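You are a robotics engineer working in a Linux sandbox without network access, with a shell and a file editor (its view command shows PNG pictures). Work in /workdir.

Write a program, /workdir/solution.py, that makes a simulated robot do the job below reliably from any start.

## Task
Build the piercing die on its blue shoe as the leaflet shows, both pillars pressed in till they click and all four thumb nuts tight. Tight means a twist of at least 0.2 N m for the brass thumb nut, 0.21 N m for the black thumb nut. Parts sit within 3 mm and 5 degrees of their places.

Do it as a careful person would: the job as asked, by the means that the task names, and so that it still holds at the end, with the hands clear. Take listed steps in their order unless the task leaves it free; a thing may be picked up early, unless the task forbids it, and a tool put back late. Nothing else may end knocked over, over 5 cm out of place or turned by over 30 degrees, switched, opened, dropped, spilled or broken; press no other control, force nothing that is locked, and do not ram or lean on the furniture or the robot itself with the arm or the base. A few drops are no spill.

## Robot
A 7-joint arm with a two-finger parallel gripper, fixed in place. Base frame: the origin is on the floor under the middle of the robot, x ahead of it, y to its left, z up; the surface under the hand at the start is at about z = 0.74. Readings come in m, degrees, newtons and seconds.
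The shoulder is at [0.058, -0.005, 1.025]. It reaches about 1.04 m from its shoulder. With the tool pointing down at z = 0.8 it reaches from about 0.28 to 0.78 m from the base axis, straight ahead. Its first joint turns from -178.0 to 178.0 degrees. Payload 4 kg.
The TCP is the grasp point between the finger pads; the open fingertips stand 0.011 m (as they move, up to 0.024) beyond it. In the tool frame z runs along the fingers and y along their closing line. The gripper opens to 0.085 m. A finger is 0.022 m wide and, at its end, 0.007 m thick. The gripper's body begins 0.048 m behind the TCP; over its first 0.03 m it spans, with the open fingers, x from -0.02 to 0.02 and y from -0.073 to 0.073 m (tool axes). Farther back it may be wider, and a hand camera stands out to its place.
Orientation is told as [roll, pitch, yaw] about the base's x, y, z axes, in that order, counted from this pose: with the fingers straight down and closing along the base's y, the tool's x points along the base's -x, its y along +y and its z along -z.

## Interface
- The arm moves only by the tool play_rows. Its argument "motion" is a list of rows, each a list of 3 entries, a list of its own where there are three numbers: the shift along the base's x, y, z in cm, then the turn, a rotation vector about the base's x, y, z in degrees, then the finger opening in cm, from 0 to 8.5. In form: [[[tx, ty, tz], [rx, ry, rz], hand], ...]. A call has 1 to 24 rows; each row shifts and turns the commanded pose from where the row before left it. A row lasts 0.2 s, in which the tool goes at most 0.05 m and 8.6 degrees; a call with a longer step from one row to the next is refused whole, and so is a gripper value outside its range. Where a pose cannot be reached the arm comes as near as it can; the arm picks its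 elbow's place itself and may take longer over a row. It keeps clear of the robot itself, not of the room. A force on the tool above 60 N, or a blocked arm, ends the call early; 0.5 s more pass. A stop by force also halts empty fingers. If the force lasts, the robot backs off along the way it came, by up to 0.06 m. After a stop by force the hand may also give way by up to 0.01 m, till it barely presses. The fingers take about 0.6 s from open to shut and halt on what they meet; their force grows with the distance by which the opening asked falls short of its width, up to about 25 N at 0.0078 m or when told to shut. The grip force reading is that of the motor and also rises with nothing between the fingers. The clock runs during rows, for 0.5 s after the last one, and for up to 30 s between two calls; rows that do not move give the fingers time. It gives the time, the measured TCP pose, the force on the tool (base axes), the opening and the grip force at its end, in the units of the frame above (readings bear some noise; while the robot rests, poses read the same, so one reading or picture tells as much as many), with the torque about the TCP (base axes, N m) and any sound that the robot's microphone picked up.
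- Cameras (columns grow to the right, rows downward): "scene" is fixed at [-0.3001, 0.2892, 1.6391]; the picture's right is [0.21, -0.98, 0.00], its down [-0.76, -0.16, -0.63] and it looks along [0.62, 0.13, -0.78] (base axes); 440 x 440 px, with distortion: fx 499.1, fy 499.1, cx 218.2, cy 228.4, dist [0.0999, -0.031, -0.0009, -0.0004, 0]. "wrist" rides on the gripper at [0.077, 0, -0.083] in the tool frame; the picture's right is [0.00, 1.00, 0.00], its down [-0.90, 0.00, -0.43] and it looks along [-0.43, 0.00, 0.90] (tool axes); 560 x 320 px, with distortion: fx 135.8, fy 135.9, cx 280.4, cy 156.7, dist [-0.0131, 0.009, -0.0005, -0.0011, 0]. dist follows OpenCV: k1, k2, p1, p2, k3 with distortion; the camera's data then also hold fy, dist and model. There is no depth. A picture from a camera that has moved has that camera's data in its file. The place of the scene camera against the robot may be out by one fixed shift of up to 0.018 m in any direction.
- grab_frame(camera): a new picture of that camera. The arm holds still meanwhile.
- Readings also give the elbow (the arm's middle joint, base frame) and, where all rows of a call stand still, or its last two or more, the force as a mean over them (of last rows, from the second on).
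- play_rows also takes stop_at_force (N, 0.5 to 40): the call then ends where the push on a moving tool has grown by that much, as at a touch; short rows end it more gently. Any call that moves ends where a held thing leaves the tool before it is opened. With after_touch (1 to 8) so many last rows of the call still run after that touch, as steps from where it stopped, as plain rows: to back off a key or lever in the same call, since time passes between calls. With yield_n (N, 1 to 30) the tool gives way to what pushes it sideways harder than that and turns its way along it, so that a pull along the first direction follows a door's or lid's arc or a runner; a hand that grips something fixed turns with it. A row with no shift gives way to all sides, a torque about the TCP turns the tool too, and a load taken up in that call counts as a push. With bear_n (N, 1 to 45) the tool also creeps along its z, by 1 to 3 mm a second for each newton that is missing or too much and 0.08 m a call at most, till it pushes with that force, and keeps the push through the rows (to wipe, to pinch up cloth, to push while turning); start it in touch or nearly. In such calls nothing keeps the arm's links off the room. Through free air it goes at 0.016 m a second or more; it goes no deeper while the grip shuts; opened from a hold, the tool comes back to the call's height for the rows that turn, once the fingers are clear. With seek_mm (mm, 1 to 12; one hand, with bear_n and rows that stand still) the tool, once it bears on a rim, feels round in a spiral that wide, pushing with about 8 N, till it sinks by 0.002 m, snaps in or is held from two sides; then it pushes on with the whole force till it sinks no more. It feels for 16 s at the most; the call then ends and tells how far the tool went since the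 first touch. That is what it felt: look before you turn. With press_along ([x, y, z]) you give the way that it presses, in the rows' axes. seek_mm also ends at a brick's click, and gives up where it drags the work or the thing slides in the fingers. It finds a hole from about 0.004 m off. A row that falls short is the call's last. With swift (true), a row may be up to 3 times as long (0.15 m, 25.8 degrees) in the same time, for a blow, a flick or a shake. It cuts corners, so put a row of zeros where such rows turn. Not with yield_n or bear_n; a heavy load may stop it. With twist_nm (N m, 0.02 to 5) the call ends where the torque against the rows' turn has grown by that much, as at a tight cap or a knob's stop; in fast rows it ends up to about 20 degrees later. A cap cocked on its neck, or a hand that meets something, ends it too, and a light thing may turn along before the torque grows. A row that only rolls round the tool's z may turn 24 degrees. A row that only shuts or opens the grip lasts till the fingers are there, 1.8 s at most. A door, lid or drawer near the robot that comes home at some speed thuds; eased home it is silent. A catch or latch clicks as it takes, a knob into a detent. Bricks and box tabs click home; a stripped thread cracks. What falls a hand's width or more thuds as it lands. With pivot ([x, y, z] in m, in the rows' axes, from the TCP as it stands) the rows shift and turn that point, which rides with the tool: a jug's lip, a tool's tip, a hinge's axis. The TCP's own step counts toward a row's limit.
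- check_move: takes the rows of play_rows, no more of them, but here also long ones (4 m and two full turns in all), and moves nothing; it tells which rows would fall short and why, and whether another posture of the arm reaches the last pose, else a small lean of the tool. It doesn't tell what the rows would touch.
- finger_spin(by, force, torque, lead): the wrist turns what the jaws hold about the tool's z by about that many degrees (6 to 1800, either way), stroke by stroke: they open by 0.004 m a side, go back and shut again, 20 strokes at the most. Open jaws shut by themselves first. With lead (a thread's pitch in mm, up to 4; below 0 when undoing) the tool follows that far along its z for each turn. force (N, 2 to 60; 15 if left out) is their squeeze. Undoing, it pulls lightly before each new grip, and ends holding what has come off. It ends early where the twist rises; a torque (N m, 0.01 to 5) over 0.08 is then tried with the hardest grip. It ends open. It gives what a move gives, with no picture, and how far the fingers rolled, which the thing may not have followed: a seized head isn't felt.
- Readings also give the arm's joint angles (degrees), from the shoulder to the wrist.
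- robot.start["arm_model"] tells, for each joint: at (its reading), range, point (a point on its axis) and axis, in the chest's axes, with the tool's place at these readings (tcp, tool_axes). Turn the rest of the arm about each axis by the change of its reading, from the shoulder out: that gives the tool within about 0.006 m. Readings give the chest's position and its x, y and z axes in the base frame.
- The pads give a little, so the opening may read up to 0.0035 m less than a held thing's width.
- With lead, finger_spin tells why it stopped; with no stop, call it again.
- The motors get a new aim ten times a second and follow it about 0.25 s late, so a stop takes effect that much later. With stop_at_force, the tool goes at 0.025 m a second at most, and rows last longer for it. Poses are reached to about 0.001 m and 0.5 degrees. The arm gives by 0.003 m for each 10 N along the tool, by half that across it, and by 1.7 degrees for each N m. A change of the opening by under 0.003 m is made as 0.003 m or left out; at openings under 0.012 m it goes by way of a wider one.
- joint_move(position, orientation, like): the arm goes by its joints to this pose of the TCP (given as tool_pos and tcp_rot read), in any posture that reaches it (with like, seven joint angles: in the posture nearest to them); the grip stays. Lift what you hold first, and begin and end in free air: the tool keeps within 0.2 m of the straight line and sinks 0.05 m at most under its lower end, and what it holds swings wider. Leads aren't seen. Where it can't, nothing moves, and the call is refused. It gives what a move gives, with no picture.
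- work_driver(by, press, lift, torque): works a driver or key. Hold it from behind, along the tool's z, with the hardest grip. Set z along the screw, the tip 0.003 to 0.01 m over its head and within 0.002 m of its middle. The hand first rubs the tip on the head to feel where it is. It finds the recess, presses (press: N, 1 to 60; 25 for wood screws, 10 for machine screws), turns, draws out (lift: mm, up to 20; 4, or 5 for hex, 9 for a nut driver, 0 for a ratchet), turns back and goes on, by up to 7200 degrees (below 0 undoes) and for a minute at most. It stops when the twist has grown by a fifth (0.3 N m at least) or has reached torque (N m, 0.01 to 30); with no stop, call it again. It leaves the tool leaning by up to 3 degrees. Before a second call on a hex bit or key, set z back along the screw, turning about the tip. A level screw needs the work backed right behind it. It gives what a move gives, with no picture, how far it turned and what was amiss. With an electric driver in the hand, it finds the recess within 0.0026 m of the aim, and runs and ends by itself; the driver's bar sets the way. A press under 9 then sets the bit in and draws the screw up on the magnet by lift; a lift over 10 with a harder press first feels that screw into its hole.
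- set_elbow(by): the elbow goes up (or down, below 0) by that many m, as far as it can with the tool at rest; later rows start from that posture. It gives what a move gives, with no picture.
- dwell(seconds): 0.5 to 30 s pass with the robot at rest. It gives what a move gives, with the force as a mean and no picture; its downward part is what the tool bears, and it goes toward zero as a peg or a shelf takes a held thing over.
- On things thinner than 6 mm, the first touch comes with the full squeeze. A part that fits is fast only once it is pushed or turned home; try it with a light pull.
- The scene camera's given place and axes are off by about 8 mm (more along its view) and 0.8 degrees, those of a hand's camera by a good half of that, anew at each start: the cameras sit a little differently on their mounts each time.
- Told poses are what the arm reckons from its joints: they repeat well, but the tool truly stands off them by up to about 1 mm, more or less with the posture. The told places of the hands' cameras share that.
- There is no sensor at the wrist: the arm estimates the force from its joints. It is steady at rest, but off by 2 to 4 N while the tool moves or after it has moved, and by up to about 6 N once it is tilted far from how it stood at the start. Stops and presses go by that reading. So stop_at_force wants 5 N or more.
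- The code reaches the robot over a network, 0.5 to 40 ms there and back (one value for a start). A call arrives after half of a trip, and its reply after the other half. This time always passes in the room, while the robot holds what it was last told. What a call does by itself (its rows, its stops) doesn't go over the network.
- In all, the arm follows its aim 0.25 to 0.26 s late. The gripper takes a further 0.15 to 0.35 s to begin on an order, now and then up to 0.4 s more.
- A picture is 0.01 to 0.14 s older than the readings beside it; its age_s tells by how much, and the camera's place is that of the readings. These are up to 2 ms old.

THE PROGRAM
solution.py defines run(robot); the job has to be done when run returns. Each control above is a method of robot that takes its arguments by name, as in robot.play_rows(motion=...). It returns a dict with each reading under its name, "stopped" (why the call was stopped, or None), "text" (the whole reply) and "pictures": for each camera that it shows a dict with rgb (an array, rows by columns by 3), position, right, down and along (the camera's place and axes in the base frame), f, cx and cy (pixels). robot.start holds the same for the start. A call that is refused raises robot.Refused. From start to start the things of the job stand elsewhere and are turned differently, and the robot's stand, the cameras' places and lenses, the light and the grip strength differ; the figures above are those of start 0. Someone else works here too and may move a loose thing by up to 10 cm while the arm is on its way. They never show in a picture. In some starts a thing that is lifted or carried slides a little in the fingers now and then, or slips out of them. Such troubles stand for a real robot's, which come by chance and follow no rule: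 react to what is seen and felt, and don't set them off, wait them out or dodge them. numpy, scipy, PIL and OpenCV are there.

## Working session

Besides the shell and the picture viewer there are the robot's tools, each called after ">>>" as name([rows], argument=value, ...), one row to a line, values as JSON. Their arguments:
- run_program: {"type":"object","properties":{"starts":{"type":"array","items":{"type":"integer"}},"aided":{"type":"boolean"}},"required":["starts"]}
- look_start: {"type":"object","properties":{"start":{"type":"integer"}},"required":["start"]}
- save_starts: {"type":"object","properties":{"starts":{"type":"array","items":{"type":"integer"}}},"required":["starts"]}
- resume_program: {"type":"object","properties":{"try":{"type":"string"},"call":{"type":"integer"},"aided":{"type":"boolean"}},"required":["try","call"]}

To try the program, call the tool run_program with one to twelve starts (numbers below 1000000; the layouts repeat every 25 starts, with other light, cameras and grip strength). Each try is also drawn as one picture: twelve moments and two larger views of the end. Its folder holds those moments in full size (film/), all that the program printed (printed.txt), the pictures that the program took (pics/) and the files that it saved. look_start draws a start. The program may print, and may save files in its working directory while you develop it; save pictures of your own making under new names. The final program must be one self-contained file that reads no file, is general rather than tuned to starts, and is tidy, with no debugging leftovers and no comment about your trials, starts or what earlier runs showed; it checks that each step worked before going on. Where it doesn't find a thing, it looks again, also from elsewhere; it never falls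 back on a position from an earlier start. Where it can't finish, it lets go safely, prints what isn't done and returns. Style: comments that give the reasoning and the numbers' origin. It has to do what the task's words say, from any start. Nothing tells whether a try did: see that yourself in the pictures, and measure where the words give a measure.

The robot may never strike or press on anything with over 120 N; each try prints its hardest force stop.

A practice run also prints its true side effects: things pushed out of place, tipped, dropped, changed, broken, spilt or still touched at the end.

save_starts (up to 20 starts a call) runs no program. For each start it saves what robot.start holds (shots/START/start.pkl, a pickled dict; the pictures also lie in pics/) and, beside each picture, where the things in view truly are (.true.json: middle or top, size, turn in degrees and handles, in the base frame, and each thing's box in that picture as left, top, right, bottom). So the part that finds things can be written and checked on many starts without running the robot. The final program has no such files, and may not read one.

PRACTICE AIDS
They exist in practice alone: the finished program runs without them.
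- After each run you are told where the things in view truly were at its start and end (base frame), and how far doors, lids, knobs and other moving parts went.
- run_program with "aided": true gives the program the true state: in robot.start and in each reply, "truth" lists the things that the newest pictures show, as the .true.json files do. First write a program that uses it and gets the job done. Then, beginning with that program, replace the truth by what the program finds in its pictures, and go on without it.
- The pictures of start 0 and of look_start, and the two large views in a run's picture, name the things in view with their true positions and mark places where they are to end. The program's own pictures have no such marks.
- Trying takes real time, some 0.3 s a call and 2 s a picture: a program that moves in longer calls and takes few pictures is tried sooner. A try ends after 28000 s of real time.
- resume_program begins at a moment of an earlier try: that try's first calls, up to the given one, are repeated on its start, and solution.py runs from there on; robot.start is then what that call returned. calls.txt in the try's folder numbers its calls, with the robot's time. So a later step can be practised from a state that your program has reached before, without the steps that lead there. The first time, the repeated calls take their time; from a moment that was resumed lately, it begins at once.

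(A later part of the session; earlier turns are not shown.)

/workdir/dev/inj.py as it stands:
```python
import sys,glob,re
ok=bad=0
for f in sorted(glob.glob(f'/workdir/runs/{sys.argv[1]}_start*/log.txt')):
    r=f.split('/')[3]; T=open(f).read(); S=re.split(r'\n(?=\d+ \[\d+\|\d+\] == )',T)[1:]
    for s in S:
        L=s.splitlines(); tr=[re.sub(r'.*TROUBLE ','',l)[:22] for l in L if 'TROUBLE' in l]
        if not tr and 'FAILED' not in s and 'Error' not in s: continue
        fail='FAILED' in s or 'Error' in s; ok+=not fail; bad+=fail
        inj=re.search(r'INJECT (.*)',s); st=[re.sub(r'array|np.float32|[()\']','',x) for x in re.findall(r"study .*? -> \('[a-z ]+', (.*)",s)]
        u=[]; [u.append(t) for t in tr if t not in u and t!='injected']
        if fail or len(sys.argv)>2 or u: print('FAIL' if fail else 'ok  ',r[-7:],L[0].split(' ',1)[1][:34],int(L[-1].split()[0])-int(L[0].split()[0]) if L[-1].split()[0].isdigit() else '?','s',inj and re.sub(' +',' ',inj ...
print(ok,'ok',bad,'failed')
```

>>> run_program(starts=[62,63,64,65,66,67,68,69,70,71,72,73])

```text
start 62: the program ran to its end; ended at 1958 s after 912 calls; force stops 0; side effects: none; picture: runs/034_start62/film.png
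truly, at the start (base frame, m): die spring middle [0.584, 0.385, 0.779], turned 179.0 degrees; die spring middle [0.73, 0.269, 0.779], turned -10.0 degrees; die block middle [0.173, 0.59, 0.76], turned -45.0 degrees; stripper plate middle [0.059, 0.563, 0.758], turned 119.0 degrees; punch holder middle [0.313, 0.296, 0.775], turned -66.0 degrees; shank plate middle [0.537, 0.077, 0.779], turned -127.0 degrees; stop pin middle [0.336, 0.647, 0.785], turned -45.0 degrees; die button middle [0.592, 0.313, 0.76], turned -83.0 degrees; piercing punch middle [0.187, 0.696, 0.785], turned -45.0 degrees; die button middle [0.457, 0.173, 0.76], turned 32.0 degrees; piercing punch middle [0.23, 0.654, 0.785], turned -45.0 degrees; die button middle [0.526, 0.164, 0.76], turned 134.0 degrees; piercing punch middle [0.272, 0.612, 0.785], turned -45.0 degrees; guide pillar middle [0.24, 0.742, 0.825], turned -45.0 degrees; guide pillar middle [0.29, 0.693, 0.825], turned -45.0 degrees; brass thumb nut middle [0.167, 0.375, 0.759], turned -79.0 degrees
truly, at the end (base frame, m): die spring middle [0.351, 0.52, 0.807], turned -160.0 degrees; die spring middle [0.492, 0.378, 0.807], turned 100.0 degrees; die block middle [0.421, 0.449, 0.782], turned 135.0 degrees; stripper plate middle [0.421, 0.45, 0.796], turned -45.0 degrees; punch holder middle [0.329, 0.339, 0.775], turned -41.0 degrees; shank plate middle [0.541, 0.073, 0.779], turned -130.0 degrees; stop pin middle [0.444, 0.472, 0.777], turned -75.0 degrees; piercing punch middle [0.187, 0.697, 0.785], turned -45.0 degrees; piercing punch middle [0.23, 0.654, 0.785], turned -45.0 degrees; piercing punch middle [0.272, 0.612, 0.785], turned -45.0 degrees; guide pillar middle [0.491, 0.378, 0.818], turned 84.0 degrees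; guide pillar middle [0.35, 0.52, 0.818], turned -61.0 degrees; brass thumb nut middle [0.385, 0.485, 0.816], turned 130.0 degrees; brass thumb nut middle [0.456, 0.414, 0.816], turned -169.0 degrees; black thumb nut middle [0.634, 0.175, 0.759], turned 117.0 degrees; black thumb nut middle [0.68, 0.362, 0.759], turned 134.0 degrees
FAILED punch holder punch holder: injected
12 built

start 63: the program ran to its end; ended at 2112 s after 1088 calls; force stops 0; side effects: none; picture: runs/034_start63/film.png
truly, at the start (base frame, m): die spring middle [0.54, 0.228, 0.779], turned -123.0 degrees; die spring middle [0.566, 0.382, 0.779], turned -135.0 degrees; die block middle [0.12, 0.53, 0.76], turned 96.0 degrees; stripper plate middle [0.094, 0.407, 0.758], turned -44.0 degrees; punch holder middle [0.291, 0.307, 0.775], turned -68.0 degrees; shank plate middle [0.493, 0.045, 0.779], turned -51.0 degrees; stop pin middle [0.336, 0.576, 0.785], turned -45.0 degrees; die button middle [0.376, 0.184, 0.76], turned -8.0 degrees; piercing punch middle [0.187, 0.626, 0.785], turned -45.0 degrees; die button middle [0.482, 0.473, 0.76], turned -54.0 degrees; piercing punch middle [0.23, 0.583, 0.785], turned -45.0 degrees; die button middle [0.724, 0.257, 0.76], turned 0.0 degrees; piercing punch middle [0.272, 0.541, 0.785], turned -45.0 degrees; guide pillar middle [0.24, 0.672, 0.825], turned -45.0 degrees; guide pillar middle [0.29, 0.622, 0.825], turned -45.0 degrees; brass thumb nut middle [0.699, 0.211, 0.759], turned 108.0 degrees
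truly, at the end (base frame, m): die spring middle [0.492, 0.308, 0.807], turned -70.0 degrees; die spring middle [0.35, 0.449, 0.807], turned -135.0 degrees; die block middle [0.421, 0.378, 0.782], turned 135.0 degrees; stripper plate middle [0.421, 0.378, 0.796], turned -45.0 degrees; punch holder middle [0.42, 0.378, 0.857], turned -45.0 degrees; shank plate middle [0.421, 0.378, 0.88], turned 135.0 degrees; guide pillar middle [0.491, 0.308, 0.818], turned -100.0 degrees; guide pillar middle [0.35, 0.449, 0.818], turned -60.0 degrees; black thumb nut middle [0.385, 0.413, 0.886], turned 129.0 degrees; black thumb nut middle [0.456, 0.343, 0.886], turned -135.0 degrees; die parts board middle [0.385, 0.343, 0.761], turned -45.0 degrees; die shoe middle [0.421, 0.378, 0.781], turned -45.0 degrees
19 built

start 64: the program ran to its end; ended at 1622 s after 870 calls; force stops 0; side effects: none; picture: runs/034_start64/film.png
truly, at the start (base frame, m): die spring middle [0.576, 0.305, 0.779], turned 132.0 degrees; die spring middle [0.716, 0.232, 0.779], turned 90.0 degrees; die block middle [0.164, 0.45, 0.76], turned -140.0 degrees; stripper plate middle [0.032, 0.51, 0.758], turned -153.0 degrees; punch holder middle [0.308, 0.265, 0.775], turned -45.0 degrees; shank plate middle [0.541, 0.118, 0.779], turned 24.0 degrees; stop pin middle [0.336, 0.576, 0.785], turned -45.0 degrees; die button middle [0.438, 0.075, 0.76], turned -12.0 degrees; piercing punch middle [0.187, 0.626, 0.785], turned -45.0 degrees; die button middle [0.499, 0.418, 0.76], turned 1.0 degrees; piercing punch middle [0.23, 0.583, 0.785], turned -45.0 degrees; die button middle [0.624, 0.229, 0.76], turned -145.0 degrees; piercing punch middle [0.272, 0.541, 0.785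], turned -45.0 degrees; guide pillar middle [0.24, 0.672, 0.825], turned -45.0 degrees; guide pillar middle [0.29, 0.622, 0.825], turned -45.0 degrees; brass thumb nut middle [0.655, 0.255, 0.759], turned -169.0 degrees
truly, at the end (base frame, m): die spring middle [0.349, 0.449, 0.807], turned 162.0 degrees; die spring middle [0.492, 0.308, 0.807], turned 102.0 degrees; die block middle [0.421, 0.378, 0.782], turned -45.0 degrees; stripper plate middle [0.421, 0.378, 0.796], turned -45.0 degrees; punch holder middle [0.42, 0.378, 0.857], turned -45.0 degrees; shank plate middle [0.42, 0.379, 0.88], turned 135.0 degrees; guide pillar middle [0.492, 0.308, 0.818], turned -90.0 degrees; guide pillar middle [0.35, 0.449, 0.818], turned -60.0 degrees; black thumb nut middle [0.385, 0.414, 0.886], turned 12.0 degrees; black thumb nut middle [0.456, 0.343, 0.886], turned -135.0 degrees; die parts board middle [0.385, 0.343, 0.761], turned -45.0 degrees; die shoe middle [0.421, 0.378, 0.781], turned -45.0 degrees
19 built

start 65: the program ran to its end; ended at 1638 s after 898 calls; force stops 0; side effects: none; picture: runs/034_start65/film.png
truly, at the start (base frame, m): die spring middle [0.529, 0.231, 0.779], turned 143.0 degrees; die spring middle [0.712, 0.247, 0.779], turned -42.0 degrees; die block middle [0.194, 0.583, 0.76], turned -66.0 degrees; stripper plate middle [0.141, 0.499, 0.758], turned 127.0 degrees; punch holder middle [0.33, 0.346, 0.775], turned -61.0 degrees; shank plate middle [0.535, 0.137, 0.779], turned -51.0 degrees; stop pin middle [0.336, 0.647, 0.785], turned -45.0 degrees; die button middle [0.251, 0.313, 0.76], turned 130.0 degrees; piercing punch middle [0.187, 0.696, 0.785], turned -45.0 degrees; die button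 middle [0.395, 0.173, 0.76], turned 162.0 degrees; piercing punch middle [0.23, 0.654, 0.785], turned -45.0 degrees; die button middle [0.744, 0.28, 0.76], turned -31.0 degrees; piercing punch middle [0.272, 0.612, 0.785], turned -45.0 degrees; guide pillar middle [0.24, 0.742, 0.825], turned -45.0 degrees; guide pillar middle [0.29, 0.693, 0.825], turned -45.0 degrees; brass thumb nut middle [0.46, 0.087, 0.759], turned 159.0 degrees
truly, at the end (base frame, m): die spring middle [0.351, 0.521, 0.807], turned 173.0 degrees; die spring middle [0.492, 0.379, 0.807], turned -13.0 degrees; die block middle [0.421, 0.45, 0.782], turned -45.0 degrees; stripper plate middle [0.422, 0.449, 0.796], turned -45.0 degrees; punch holder middle [0.421, 0.45, 0.857], turned -45.0 degrees; shank plate middle [0.421, 0.45, 0.88], turned 135.0 degrees; piercing punch middle [0.528, 0.566, 0.745], turned 12.0 degrees; guide pillar middle [0.492, 0.379, 0.818], turned -75.0 degrees; guide pillar middle [0.35, 0.52, 0.818], turned -60.0 degrees; black thumb nut middle [0.456, 0.414, 0.886], turned -78.0 degrees; black thumb nut middle [0.385, 0.485, 0.886], turned -84.0 degrees; die parts board middle [0.385, 0.414, 0.761], turned -45.0 degrees; die shoe middle [0.421, 0.449, 0.781], turned -45.0 degrees
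FAILED piercing punch piercing punch: the fingers have no room to take it
19 built

start 66: the program ran to its end; ended at 2460 s after 1248 calls; force stops 0; side effects: none; picture: runs/034_start66/film.png
truly, at the start (base frame, m): die spring middle [0.564, 0.447, 0.779], turned 162.0 degrees; die spring middle [0.614, 0.204, 0.779], turned 1.0 degrees; die block middle [0.129, 0.629, 0.76], turned -66.0 degrees; stripper plate middle [0.196, 0.486, 0.758], turned -153.0 degrees; punch holder middle [0.343, 0.301, 0.775], turned -45.0 degrees; shank plate middle [0.573, 0.071, 0.779], turned 48.0 degrees; stop pin middle [0.371, 0.612, 0.785], turned -45.0 degrees; die button middle [0.569, 0.312, 0.76], turned 53.0 degrees; piercing punch middle [0.223, 0.661, 0.785], turned -45.0 degrees; die button middle [0.452, 0.279, 0.76], turned -168.0 degrees; piercing punch middle [0.265, 0.619, 0.785], turned -45.0 degrees; die button middle [0.405, 0.316, 0.76], turned 54.0 degrees; piercing punch middle [0.308, 0.576, 0.785], turned -45.0 degrees; guide pillar middle [0.276, 0.707, 0.825], turned -45.0 degrees; guide pillar middle [0.325, 0.658, 0.825], turned -45.0 degrees; brass thumb nut middle [0.425, 0.135, 0.759], turned -177.0 degrees
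truly, at the end (base frame, m): die spring middle [0.386, 0.485, 0.807], turned 176.0 degrees; die spring middle [0.527, 0.344, 0.807], turned 16.0 degrees; die block middle [0.456, 0.414, 0.782], turned -45.0 degrees; stripper plate middle [0.456, 0.415, 0.796], turned -45.0 degrees; punch holder middle [0.456, 0.414, 0.857], turned -45.0 degrees; shank plate middle [0.456, 0.415, 0.88], turned -45.0 degrees; guide pillar middle [0.527, 0.343, 0.818], turned -90.0 degrees; guide pillar middle [0.386, 0.485, 0.818], turned -64.0 degrees; black thumb nut middle [0.421, 0.45, 0.886], turned 54.0 degrees; black thumb nut middle [0.491, 0.379, 0.886], turned -74.0 degrees; die parts board middle [0.421, 0.378, 0.761], turned -45.0 degrees; die shoe middle [0.456, 0.414, 0.781], turned -45.0 degrees
19 built

start 67: the program ran to its end; ended at 1578 s after 834 calls; force stops 0; side effects: none; picture: runs/034_start67/film.png
truly, at the start (base frame, m): die spring middle [0.48, 0.254, 0.779], turned -24.0 degrees; die spring middle [0.537, 0.199, 0.779], turned 41.0 degrees; die block middle [0.279, 0.484, 0.76], turned -45.0 degrees; stripper plate middle [0.19, 0.428, 0.758], turned 44.0 degrees; punch holder middle [0.409, 0.176, 0.775], turned -56.0 degrees; shank plate middle [0.608, 0.099, 0.779], turned 45.0 degrees; stop pin middle [0.442, 0.541, 0.785], turned -45.0 degrees; die button middle [0.672, -0.028, 0.76], turned -150.0 degrees; piercing punch middle [0.293, 0.59, 0.785], turned -45.0 degrees; die button middle [0.571, 0.139, 0.76], turned -112.0 degrees; piercing punch middle [0.336, 0.548, 0.785], turned -45.0 degrees; die button middle [0.831, 0.187, 0.76], turned 161.0 degrees; piercing punch middle [0.378, 0.506, 0.785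], turned -45.0 degrees; guide pillar middle [0.346, 0.636, 0.825], turned -45.0 degrees; guide pillar middle [0.396, 0.587, 0.825], turned -45.0 degrees; brass thumb nut middle [0.754, 0.247, 0.759], turned -91.0 degrees
truly, at the end (base frame, m): die spring middle [0.456, 0.413, 0.807], turned -9.0 degrees; die spring middle [0.598, 0.272, 0.807], turned 40.0 degrees; die block middle [0.527, 0.343, 0.782], turned 135.0 degrees; stripper plate middle [0.527, 0.344, 0.796], turned -45.0 degrees; punch holder middle [0.526, 0.343, 0.857], turned -45.0 degrees; shank plate middle [0.527, 0.343, 0.88], turned -45.0 degrees; guide pillar middle [0.598, 0.272, 0.818], turned -74.0 degrees; guide pillar middle [0.456, 0.414, 0.818], turned -60.0 degrees; black thumb nut middle [0.562, 0.308, 0.886], turned 179.0 degrees; black thumb nut middle [0.491, 0.379, 0.886], turned -100.0 degrees; die parts board middle [0.491, 0.308, 0.761], turned -45.0 degrees; die shoe middle [0.527, 0.343, 0.781], turned -45.0 degrees
19 built

start 68: the program ran to its end; ended at 1374 s after 700 calls; force stops 1, the hardest at 60 N; side effects: none; picture: runs/034_start68/film.png
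truly, at the start (base frame, m): die spring middle [0.648, 0.188, 0.779], turned -45.0 degrees; die spring middle [0.55, 0.199, 0.779], turned -36.0 degrees; die block middle [0.194, 0.386, 0.76], turned 35.0 degrees; stripper plate middle [0.064, 0.493, 0.758], turned 177.0 degrees; punch holder middle [0.345, 0.25, 0.775], turned 119.0 degrees; shank plate middle [0.499, 0.067, 0.779], turned -45.0 degrees; stop pin middle [0.336, 0.576, 0.785], turned -45.0 degrees; die button middle [0.586, 0.037, 0.76], turned -128.0 degrees; piercing punch middle [0.187, 0.626, 0.785], turned -45.0 degrees; die button middle [0.469, 0.161, 0.76], turned 122.0 degrees; piercing punch middle [0.23, 0.583, 0.785], turned -45.0 degrees; die button middle [0.554, 0.255, 0.76], turned -36.0 degrees; piercing punch middle [0.272, 0.541, 0.785], turned -45.0 degrees; guide pillar middle [0.24, 0.672, 0.825], turned -45.0 degrees; guide pillar middle [0.29, 0.622, 0.825], turned -45.0 degrees; brass thumb nut middle [0.503, 0.429, 0.759], turned -165.0 degrees
truly, at the end (base frame, m): die spring middle [0.351, 0.45, 0.807], turned -22.0 degrees; die spring middle [0.491, 0.308, 0.807], turned -36.0 degrees; die block middle [0.421, 0.378, 0.782], turned 135.0 degrees; stripper plate middle [0.421, 0.379, 0.796], turned 135.0 degrees; punch holder middle [0.345, 0.277, 0.775], turned 141.0 degrees; shank plate middle [0.499, 0.067, 0.779], turned -45.0 degrees; stop pin middle [0.444, 0.401, 0.777], turned -90.0 degrees; piercing punch middle [0.188, 0.626, 0.785], turned -45.0 degrees; piercing punch middle [0.23, 0.583, 0.785], turned -45.0 degrees; piercing punch middle [0.272, 0.541, 0.785], turned -45.0 degrees; guide pillar middle [0.492, 0.308, 0.818], turned -90.0 degrees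; guide pillar middle [0.35, 0.449, 0.818], turned -60.0 degrees; brass thumb nut middle [0.386, 0.414, 0.816], turned 58.0 degrees; brass thumb nut middle [0.456, 0.343, 0.816], turned -113.0 degrees; black thumb nut middle [0.623, 0.112, 0.759], turned 71.0 degrees; black thumb nut middle [0.412, 0.07, 0.759], turned 21.0 degrees
FAILED punch holder punch holder: injected
12 built

start 69: the program ran to its end; ended at 4105 s after 2026 calls; force stops 0; side effects: none; picture: runs/034_start69/film.png
truly, at the start (base frame, m): die spring middle [0.525, 0.146, 0.779], turned 85.0 degrees; die spring middle [0.596, 0.243, 0.779], turned -44.0 degrees; die block middle [0.226, 0.417, 0.76], turned 35.0 degrees; stripper plate middle [0.143, 0.627, 0.758], turned -4.0 degrees; punch holder middle [0.413, 0.291, 0.775], turned -53.0 degrees; shank plate middle [0.716, 0.182, 0.779], turned 53.0 degrees; stop pin middle [0.371, 0.612, 0.785], turned -45.0 degrees; die button middle [0.462, 0.154, 0.76], turned 106.0 degrees; piercing punch middle [0.223, 0.661, 0.785], turned -45.0 degrees; die button middle [0.666, 0.385, 0.76], turned 145.0 degrees; piercing punch middle [0.265, 0.619, 0.785], turned -45.0 degrees; die button middle [0.615, 0.051, 0.76], turned 129.0 degrees; piercing punch middle [0.308, 0.576, 0.785], turned -45.0 degrees; guide pillar middle [0.276, 0.707, 0.825], turned -45.0 degrees; guide pillar middle [0.325, 0.658, 0.825], turned -45.0 degrees; brass thumb nut middle [0.502, 0.488, 0.759], turned 114.0 degrees
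truly, at the end (base frame, m): die spring middle [0.386, 0.486, 0.807], turned 130.0 degrees; die spring middle [0.527, 0.344, 0.807], turned -60.0 degrees; die block middle [0.456, 0.414, 0.782], turned 135.0 degrees; stripper plate middle [0.456, 0.414, 0.796], turned 135.0 degrees; punch holder middle [0.456, 0.414, 0.857], turned -45.0 degrees; shank plate middle [0.456, 0.415, 0.88], turned 135.0 degrees; guide pillar middle [0.527, 0.343, 0.818], turned -91.0 degrees; guide pillar middle [0.386, 0.485, 0.818], turned -61.0 degrees; brass thumb nut middle [0.492, 0.378, 0.816], turned -4.0 degrees; black thumb nut middle [0.491, 0.379, 0.886], turned -79.0 degrees; black thumb nut middle [0.421, 0.45, 0.879], turned 124.0 degrees; die parts board middle [0.421, 0.378, 0.761], turned -45.0 degrees; die shoe middle [0.456, 0.414, 0.781], turned -45.0 degrees
FAILED black thumb nut black thumb nut: its thread does not catch
19 built

start 70: the program ran to its end; ended at 1612 s after 892 calls; force stops 0; side effects: none; picture: runs/034_start70/film.png
truly, at the start (base frame, m): die spring middle [0.557, -0.207, 0.779], turned 175.0 degrees; die spring middle [0.695, -0.307, 0.755], turned 102.0 degrees; die block middle [0.442, 0.278, 0.76], turned 71.0 degrees; stripper plate middle [0.33, 0.246, 0.758], turned 111.0 degrees; punch holder middle [0.334, -0.011, 0.775], turned -64.0 degrees; shank plate middle [0.301, -0.26, 0.779], turned -112.0 degrees; stop pin middle [0.595, 0.22, 0.785], turned -90.0 degrees; die button middle [0.635, 0.144, 0.76], turned -46.0 degrees; piercing punch middle [0.525, 0.36, 0.785], turned -90.0 degrees; die button middle [0.611, -0.034, 0.76], turned 45.0 degrees; piercing punch middle [0.525, 0.3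, 0.785], turned -90.0 degrees; die button middle [0.446, -0.163, 0.76], turned -44.0 degrees; piercing punch middle [0.525, 0.24, 0.785], turned -90.0 degrees; guide pillar middle [0.595, 0.355, 0.825], turned -90.0 degrees; guide pillar middle [0.595, 0.285, 0.825], turned -90.0 degrees; brass thumb nut middle [0.502, -0.134, 0.759], turned -98.0 degrees
truly, at the end (base frame, m): die spring middle [0.515, 0.12, 0.807], turned -155.0 degrees; die spring middle [0.515, -0.079, 0.807], turned 120.0 degrees; die block middle [0.515, 0.02, 0.782], turned -90.0 degrees; stripper plate middle [0.515, 0.02, 0.796], turned 90.0 degrees; punch holder middle [0.515, 0.02, 0.857], turned 90.0 degrees; shank plate middle [0.515, 0.02, 0.88], turned 90.0 degrees; piercing punch middle [0.42, 0.062, 0.757], turned -79.0 degrees; guide pillar middle [0.515, -0.08, 0.818], turned -136.0 degrees; guide pillar middle [0.515, 0.12, 0.818], turned -106.0 degrees; black thumb nut middle [0.515, 0.07, 0.886], turned -147.0 degrees; black thumb nut middle [0.515, -0.03, 0.886], turned 15.0 degrees; die shoe middle [0.515, 0.02, 0.781], turned -90.0 degrees; die parts board middle [0.465, 0.02, 0.761], turned -90.0 degrees; piercing die leaflet middle [0.783, 0.016, 0.873], turned -87.0 degrees
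FAILED piercing punch piercing punch: the fingers have no room to take it
19 built

start 71: the program ran to its end; ended at 2151 s after 1144 calls; force stops 0; side effects: die head was dropped, not set down; die nut3 was dropped, not set down; die spring1 was dropped, not set down; die spring0 was dropped, not set down; picture: runs/034_start71/film.png
truly, at the start (base frame, m): die spring middle [0.662, 0.212, 0.779], turned 18.0 degrees; die spring middle [0.716, 0.243, 0.779], turned 45.0 degrees; die block middle [0.11, 0.543, 0.76], turned -130.0 degrees; stripper plate middle [0.118, 0.415, 0.758], turned 9.0 degrees; punch holder middle [0.321, 0.314, 0.775], turned 140.0 degrees; shank plate middle [0.372, 0.109, 0.779], turned -39.0 degrees; stop pin middle [0.336, 0.576, 0.785], turned -45.0 degrees; die button middle [0.639, 0.127, 0.76], turned 92.0 degrees; piercing punch middle [0.187, 0.626, 0.785], turned -45.0 degrees; die button middle [0.458, 0.454, 0.76], turned 86.0 degrees; piercing punch middle [0.23, 0.583, 0.785], turned -45.0 degrees; die button middle [0.521, 0.107, 0.76], turned -130.0 degrees; piercing punch middle [0.272, 0.541, 0.785], turned -45.0 degrees; guide pillar middle [0.24, 0.672, 0.825], turned -45.0 degrees; guide pillar middle [0.29, 0.622, 0.825], turned -45.0 degrees; brass thumb nut middle [0.571, 0.004, 0.759], turned -54.0 degrees
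truly, at the end (base frame, m): die spring middle [0.351, 0.449, 0.807], turned 25.0 degrees; die spring middle [0.491, 0.307, 0.807], turned 53.0 degrees; die block middle [0.421, 0.379, 0.782], turned -45.0 degrees; stripper plate middle [0.421, 0.379, 0.796], turned 135.0 degrees; punch holder middle [0.421, 0.379, 0.857], turned -45.0 degrees; shank plate middle [0.421, 0.379, 0.88], turned -45.0 degrees; piercing punch middle [0.287, 0.459, 0.757], turned -25.0 degrees; guide pillar middle [0.492, 0.308, 0.818], turned -90.0 degrees; guide pillar middle [0.35, 0.449, 0.818], turned -60.0 degrees; black thumb nut middle [0.385, 0.414, 0.886], turned -149.0 degrees; black thumb nut middle [0.456, 0.343, 0.886], turned 162.0 degrees; die parts board middle [0.386, 0.343, 0.761], turned -45.0 degrees; die shoe middle [0.421, 0.378, 0.781], turned -45.0 degrees
FAILED piercing punch piercing punch: the fingers have no room to take it
19 built

start 72: the program ran to its end; ended at 1711 s after 918 calls; force stops 0; side effects: none; picture: runs/034_start72/film.png
truly, at the start (base frame, m): die spring middle [0.759, 0.192, 0.779], turned 158.0 degrees; die spring middle [0.615, 0.324, 0.779], turned -29.0 degrees; die block middle [0.148, 0.541, 0.76], turned 108.0 degrees; stripper plate middle [0.146, 0.375, 0.758], turned 101.0 degrees; punch holder middle [0.343, 0.23, 0.775], turned -45.0 degrees; shank plate middle [0.501, 0.059, 0.779], turned 41.0 degrees; stop pin middle [0.371, 0.541, 0.785], turned -45.0 degrees; die button middle [0.459, 0.456, 0.76], turned 99.0 degrees; piercing punch middle [0.223, 0.59, 0.785], turned -45.0 degrees; die button middle [0.345, 0.293, 0.76], turned -67.0 degrees; piercing punch middle [0.265, 0.548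, 0.785], turned -45.0 degrees; die button middle [0.583, 0.057, 0.76], turned 8.0 degrees; piercing punch middle [0.308, 0.506, 0.785], turned -45.0 degrees; guide pillar middle [0.276, 0.636, 0.825], turned -45.0 degrees; guide pillar middle [0.325, 0.587, 0.825], turned -45.0 degrees; brass thumb nut middle [0.482, 0.182, 0.759], turned 179.0 degrees
truly, at the end (base frame, m): die spring middle [0.527, 0.272, 0.807], turned 144.0 degrees; die spring middle [0.385, 0.414, 0.807], turned -16.0 degrees; die block middle [0.456, 0.343, 0.782], turned -45.0 degrees; stripper plate middle [0.457, 0.343, 0.796], turned -45.0 degrees; punch holder middle [0.456, 0.343, 0.857], turned -45.0 degrees; shank plate middle [0.456, 0.343, 0.88], turned -45.0 degrees; guide pillar middle [0.527, 0.272, 0.818], turned -94.0 degrees; guide pillar middle [0.385, 0.414, 0.818], turned -59.0 degrees; brass thumb nut middle [0.492, 0.308, 0.816], turned 38.0 degrees; brass thumb nut middle [0.421, 0.378, 0.816], turned -42.0 degrees; black thumb nut middle [0.421, 0.378, 0.886], turned -70.0 degrees; black thumb nut middle [0.492, 0.307, 0.886], turned 4.0 degrees; die parts board middle [0.421, 0.308, 0.761], turned -45.0 degrees; die shoe middle [0.456, 0.343, 0.781], turned -45.0 degrees
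19 built

start 73: the program ran to its end; ended at 2983 s after 1470 calls; force stops 0; side effects: none; picture: runs/034_start73/film.png
truly, at the start (base frame, m): die spring middle [0.703, 0.154, 0.779], turned 86.0 degrees; die spring middle [0.692, 0.269, 0.779], turned -35.0 degrees; die block middle [0.244, 0.52, 0.76], turned -45.0 degrees; stripper plate middle [0.104, 0.513, 0.758], turned -152.0 degrees; punch holder middle [0.317, 0.291, 0.775], turned -31.0 degrees; shank plate middle [0.523, 0.124, 0.779], turned -68.0 degrees; stop pin middle [0.407, 0.576, 0.785], turned -45.0 degrees; die button middle [0.434, 0.17, 0.76], turned -73.0 degrees; piercing punch middle [0.258, 0.626, 0.785], turned -45.0 degrees; die button middle [0.581, 0.037, 0.76], turned -36.0 degrees; piercing punch middle [0.301, 0.583, 0.785], turned -45.0 degrees; die button middle [0.815, 0.213, 0.76], turned -142.0 degrees; piercing punch middle [0.343, 0.541, 0.785], turned -45.0 degrees; guide pillar middle [0.311, 0.672, 0.825], turned -45.0 degrees; guide pillar middle [0.361, 0.622, 0.825], turned -45.0 degrees; brass thumb nut middle [0.617, 0.17, 0.759], turned 118.0 degrees
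truly, at the end (base frame, m): die spring middle [0.421, 0.45, 0.807], turned 117.0 degrees; die spring middle [0.563, 0.308, 0.807], turned -35.0 degrees; die block middle [0.492, 0.378, 0.782], turned 135.0 degrees; stripper plate middle [0.492, 0.379, 0.796], turned -45.0 degrees; punch holder middle [0.491, 0.379, 0.857], turned -45.0 degrees; shank plate middle [0.491, 0.378, 0.88], turned -45.0 degrees; guide pillar middle [0.562, 0.308, 0.818], turned -169.0 degrees; guide pillar middle [0.421, 0.449, 0.818], turned -60.0 degrees; black thumb nut middle [0.456, 0.414, 0.886], turned -128.0 degrees; black thumb nut middle [0.527, 0.343, 0.886], turned -144.0 degrees; die parts board middle [0.456, 0.343, 0.761], turned -45.0 degrees; die shoe middle [0.492, 0.378, 0.781], turned -45.0 degrees
FAILED brass thumb nut no brass thumb nut is to be seen
FAILED piercing punch piercing punch: the fingers have no room to take it
19 built
```

```bash
cd /workdir; ls; ls dev dev/src; wc -l dev/src/*
```

```text
dev
pics
runs
shots
solution.py
start0
tmp
dev:
__pycache__
build.py
cal10.pkl
ed.py
epilogue.py
ex.py
ex2.py
ex3.py
geo.py
inj.py
lg.sh
lib.py
m1.py
meas.py
mkexp.py
p50.py
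p51.py
p52.py
p53.py
p54.py
p55.py
p56.py
src
src_019
src_020
src_024
src_027
src_031
src_034
t1.py
t10.py
t11.py
t12.py
t13.py
t14.py
t15.py
t16.py
t17.py
t18.py
t19.py
t2.py
t20.py
t21.py
t22.py
t23.py
t24.py
t25.py
t26.py
t27.py
t28.py
t29.py
t3.py
t30.py
t31.py
t32.py
t33.py
t34.py
t35.py
t36.py
t37.py
t38.py
t39.py
t4.py
t40.py
t41.py
t42.py
t43.py
t5.py
t6.py
t7.py
t8.py
t9.py
tri.sh
v.py
x

dev/src:
a_head.py
b_arm.py
c_view.py
d_shapes.py
e_fit.py
f_find.py
g_world.py
h_plan.py
i_scout.py
j_job.py
   105 dev/src/a_head.py
   205 dev/src/b_arm.py
   210 dev/src/c_view.py
   213 dev/src/d_shapes.py
   164 dev/src/e_fit.py
   344 dev/src/f_find.py
   115 dev/src/g_world.py
   255 dev/src/h_plan.py
   178 dev/src/i_scout.py
   431 dev/src/j_job.py
  2220 total
```

```bash
cd /workdir; python3 dev/inj.py 034 2>&1 | cut -c1-220 | head -120
```

```text
ok   start62 [407|93] == 9 guide pillar 100.0 416 s 19 33 [ 6. 46. 166.]  ['it is not home'] | 0.42, [-37.6, 159.8, -15. ], 84.3, -89
FAIL start62 [674|167] == 12 punch holder 0.0 635 s 12 17 [ 0. 0. 157.]  [] | 0.47, [ 1.4, -95.6, 9.3], 55.1, 93
ok   start63 [901|216] == 18 black thumb nut 50 424 s None asideasideaside ['its thread does not ca'] | 0.49, [219.4, -31.3, -14.1], 17.8, 119
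ok   start64 [305|82] == 5 stripper plate 0.0 125 s None  ['the arm was held up (s'] | 0.54, [-305. , -133.3, -15.5], 0.0, -3
ok   start64 [715|163] == 16 shank plate 0.0 117 s None  ['it slipped out of the '] | 0.52, [ 323.7, -137.4, 5.5], 0.0, 155
FAIL start65 [574|121] == 15 piercing punch 26. 348 s None  ['the fingers have no ro'] | 
ok   start65 [789|197] == 17 black thumb nut -5 115 s None  ['the fingers did not cl'] | 0.59, [265.1, 16. , -15. ], 0.0, 44
ok   start66 [279|76] == 5 stripper plate 0.0 197 s 1 20 [-218. -126. 86.]  ['it slipped out of the '] | 0.6, [-235.1, -131.2, -15.5], 0.0, 157
ok   start66 [741|190] == 15 piercing punch 26. 232 s None aside ['it is no longer where '] | 0.54, [-150. , 55.8, -16.1], 89.5, 46
ok   start66 [990|253] == 18 black thumb nut 50 596 s 28 32 [ 50. 0. 143.] asideasideasideasideasideaside ['it slipped out of the '] | 0.56, [122.7, 81.5, -13.8], 176.7, 182
ok   start67 [137|29] == 4 die button 26.0 132 s None  ['the arm was held up (s'] | 0.58, [177. , 77.5, -14. ], 0.0, -46
ok   start67 [592|118] == 17 black thumb nut -5 240 s 19 29 [-16. 12. 174.] aside ['the arm was held up (s'] | 0.6, [-26.2, 84.2, -15. ], 0.0, -68
ok   start67 [702|154] == 18 black thumb nut 50 309 s None asideasideasideaside ['it slipped out of the '] | 0.5, [ -20.2, -152.4, -14.5], 177.0, 150
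FAIL start68 [479|112] == 12 punch holder 0.0 542 s 10 16 [ 0. -1. 157.]  [] | 0.46, [ 21.5, -94.2, 9.5], 55.2, 90
FAIL start69 [948|228] == 17 black thumb nut -5 2204 s 25 31 [-50. 1. 174.] asideaside ['the arm was held up', 'its thread does not ca'] | 0.55, [ 180.7, -190. , -15. ], 0.0, 4
FAIL start70 [626|134] == 15 piercing punch 26. 358 s None  ['the fingers have no ro'] | 
FAIL start71 [745|180] == 15 piercing punch 26. 356 s None  ['the fingers have no ro'] | 
ok   start72 [471|108] == 11 die spring 100.0 128 s None  ['the arm was held up (s'] | 0.64, [322.2, 108.3, 5.5], 0.0, -106
ok   start73 [137|40] == 2 die button -26.0 124 s None  ['row 1 steps farther th'] | 0.56, [ 280.5, -150.8, -14. ], 0.0, -28
ok   start73 [263|68] == 5 stripper plate 0.0 116 s None  ['the fingers did not cl'] | 0.57, [-288.8, -162.3, -15.5], 0.0, -38
FAIL start73 [346|88] == 7 brass thumb nut 50.0 146 s None  ['the arm was held up (s'] | 0.16, [-317.3, -22.7, 20.7], 85.6, 90
ok   start73 [455|124] == 9 guide pillar 100.0 500 s None aside ['it does not find its h'] | 0.41, [-323.6, 16.7, 19.4], 94.4, -82
FAIL start73 [1053|266] == 15 piercing punch 26 682 s None  ['the fingers have no ro'] | 0.49, [-22. , 28.3, 24.4], 47.6, 0
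69 ok 8 failed
```

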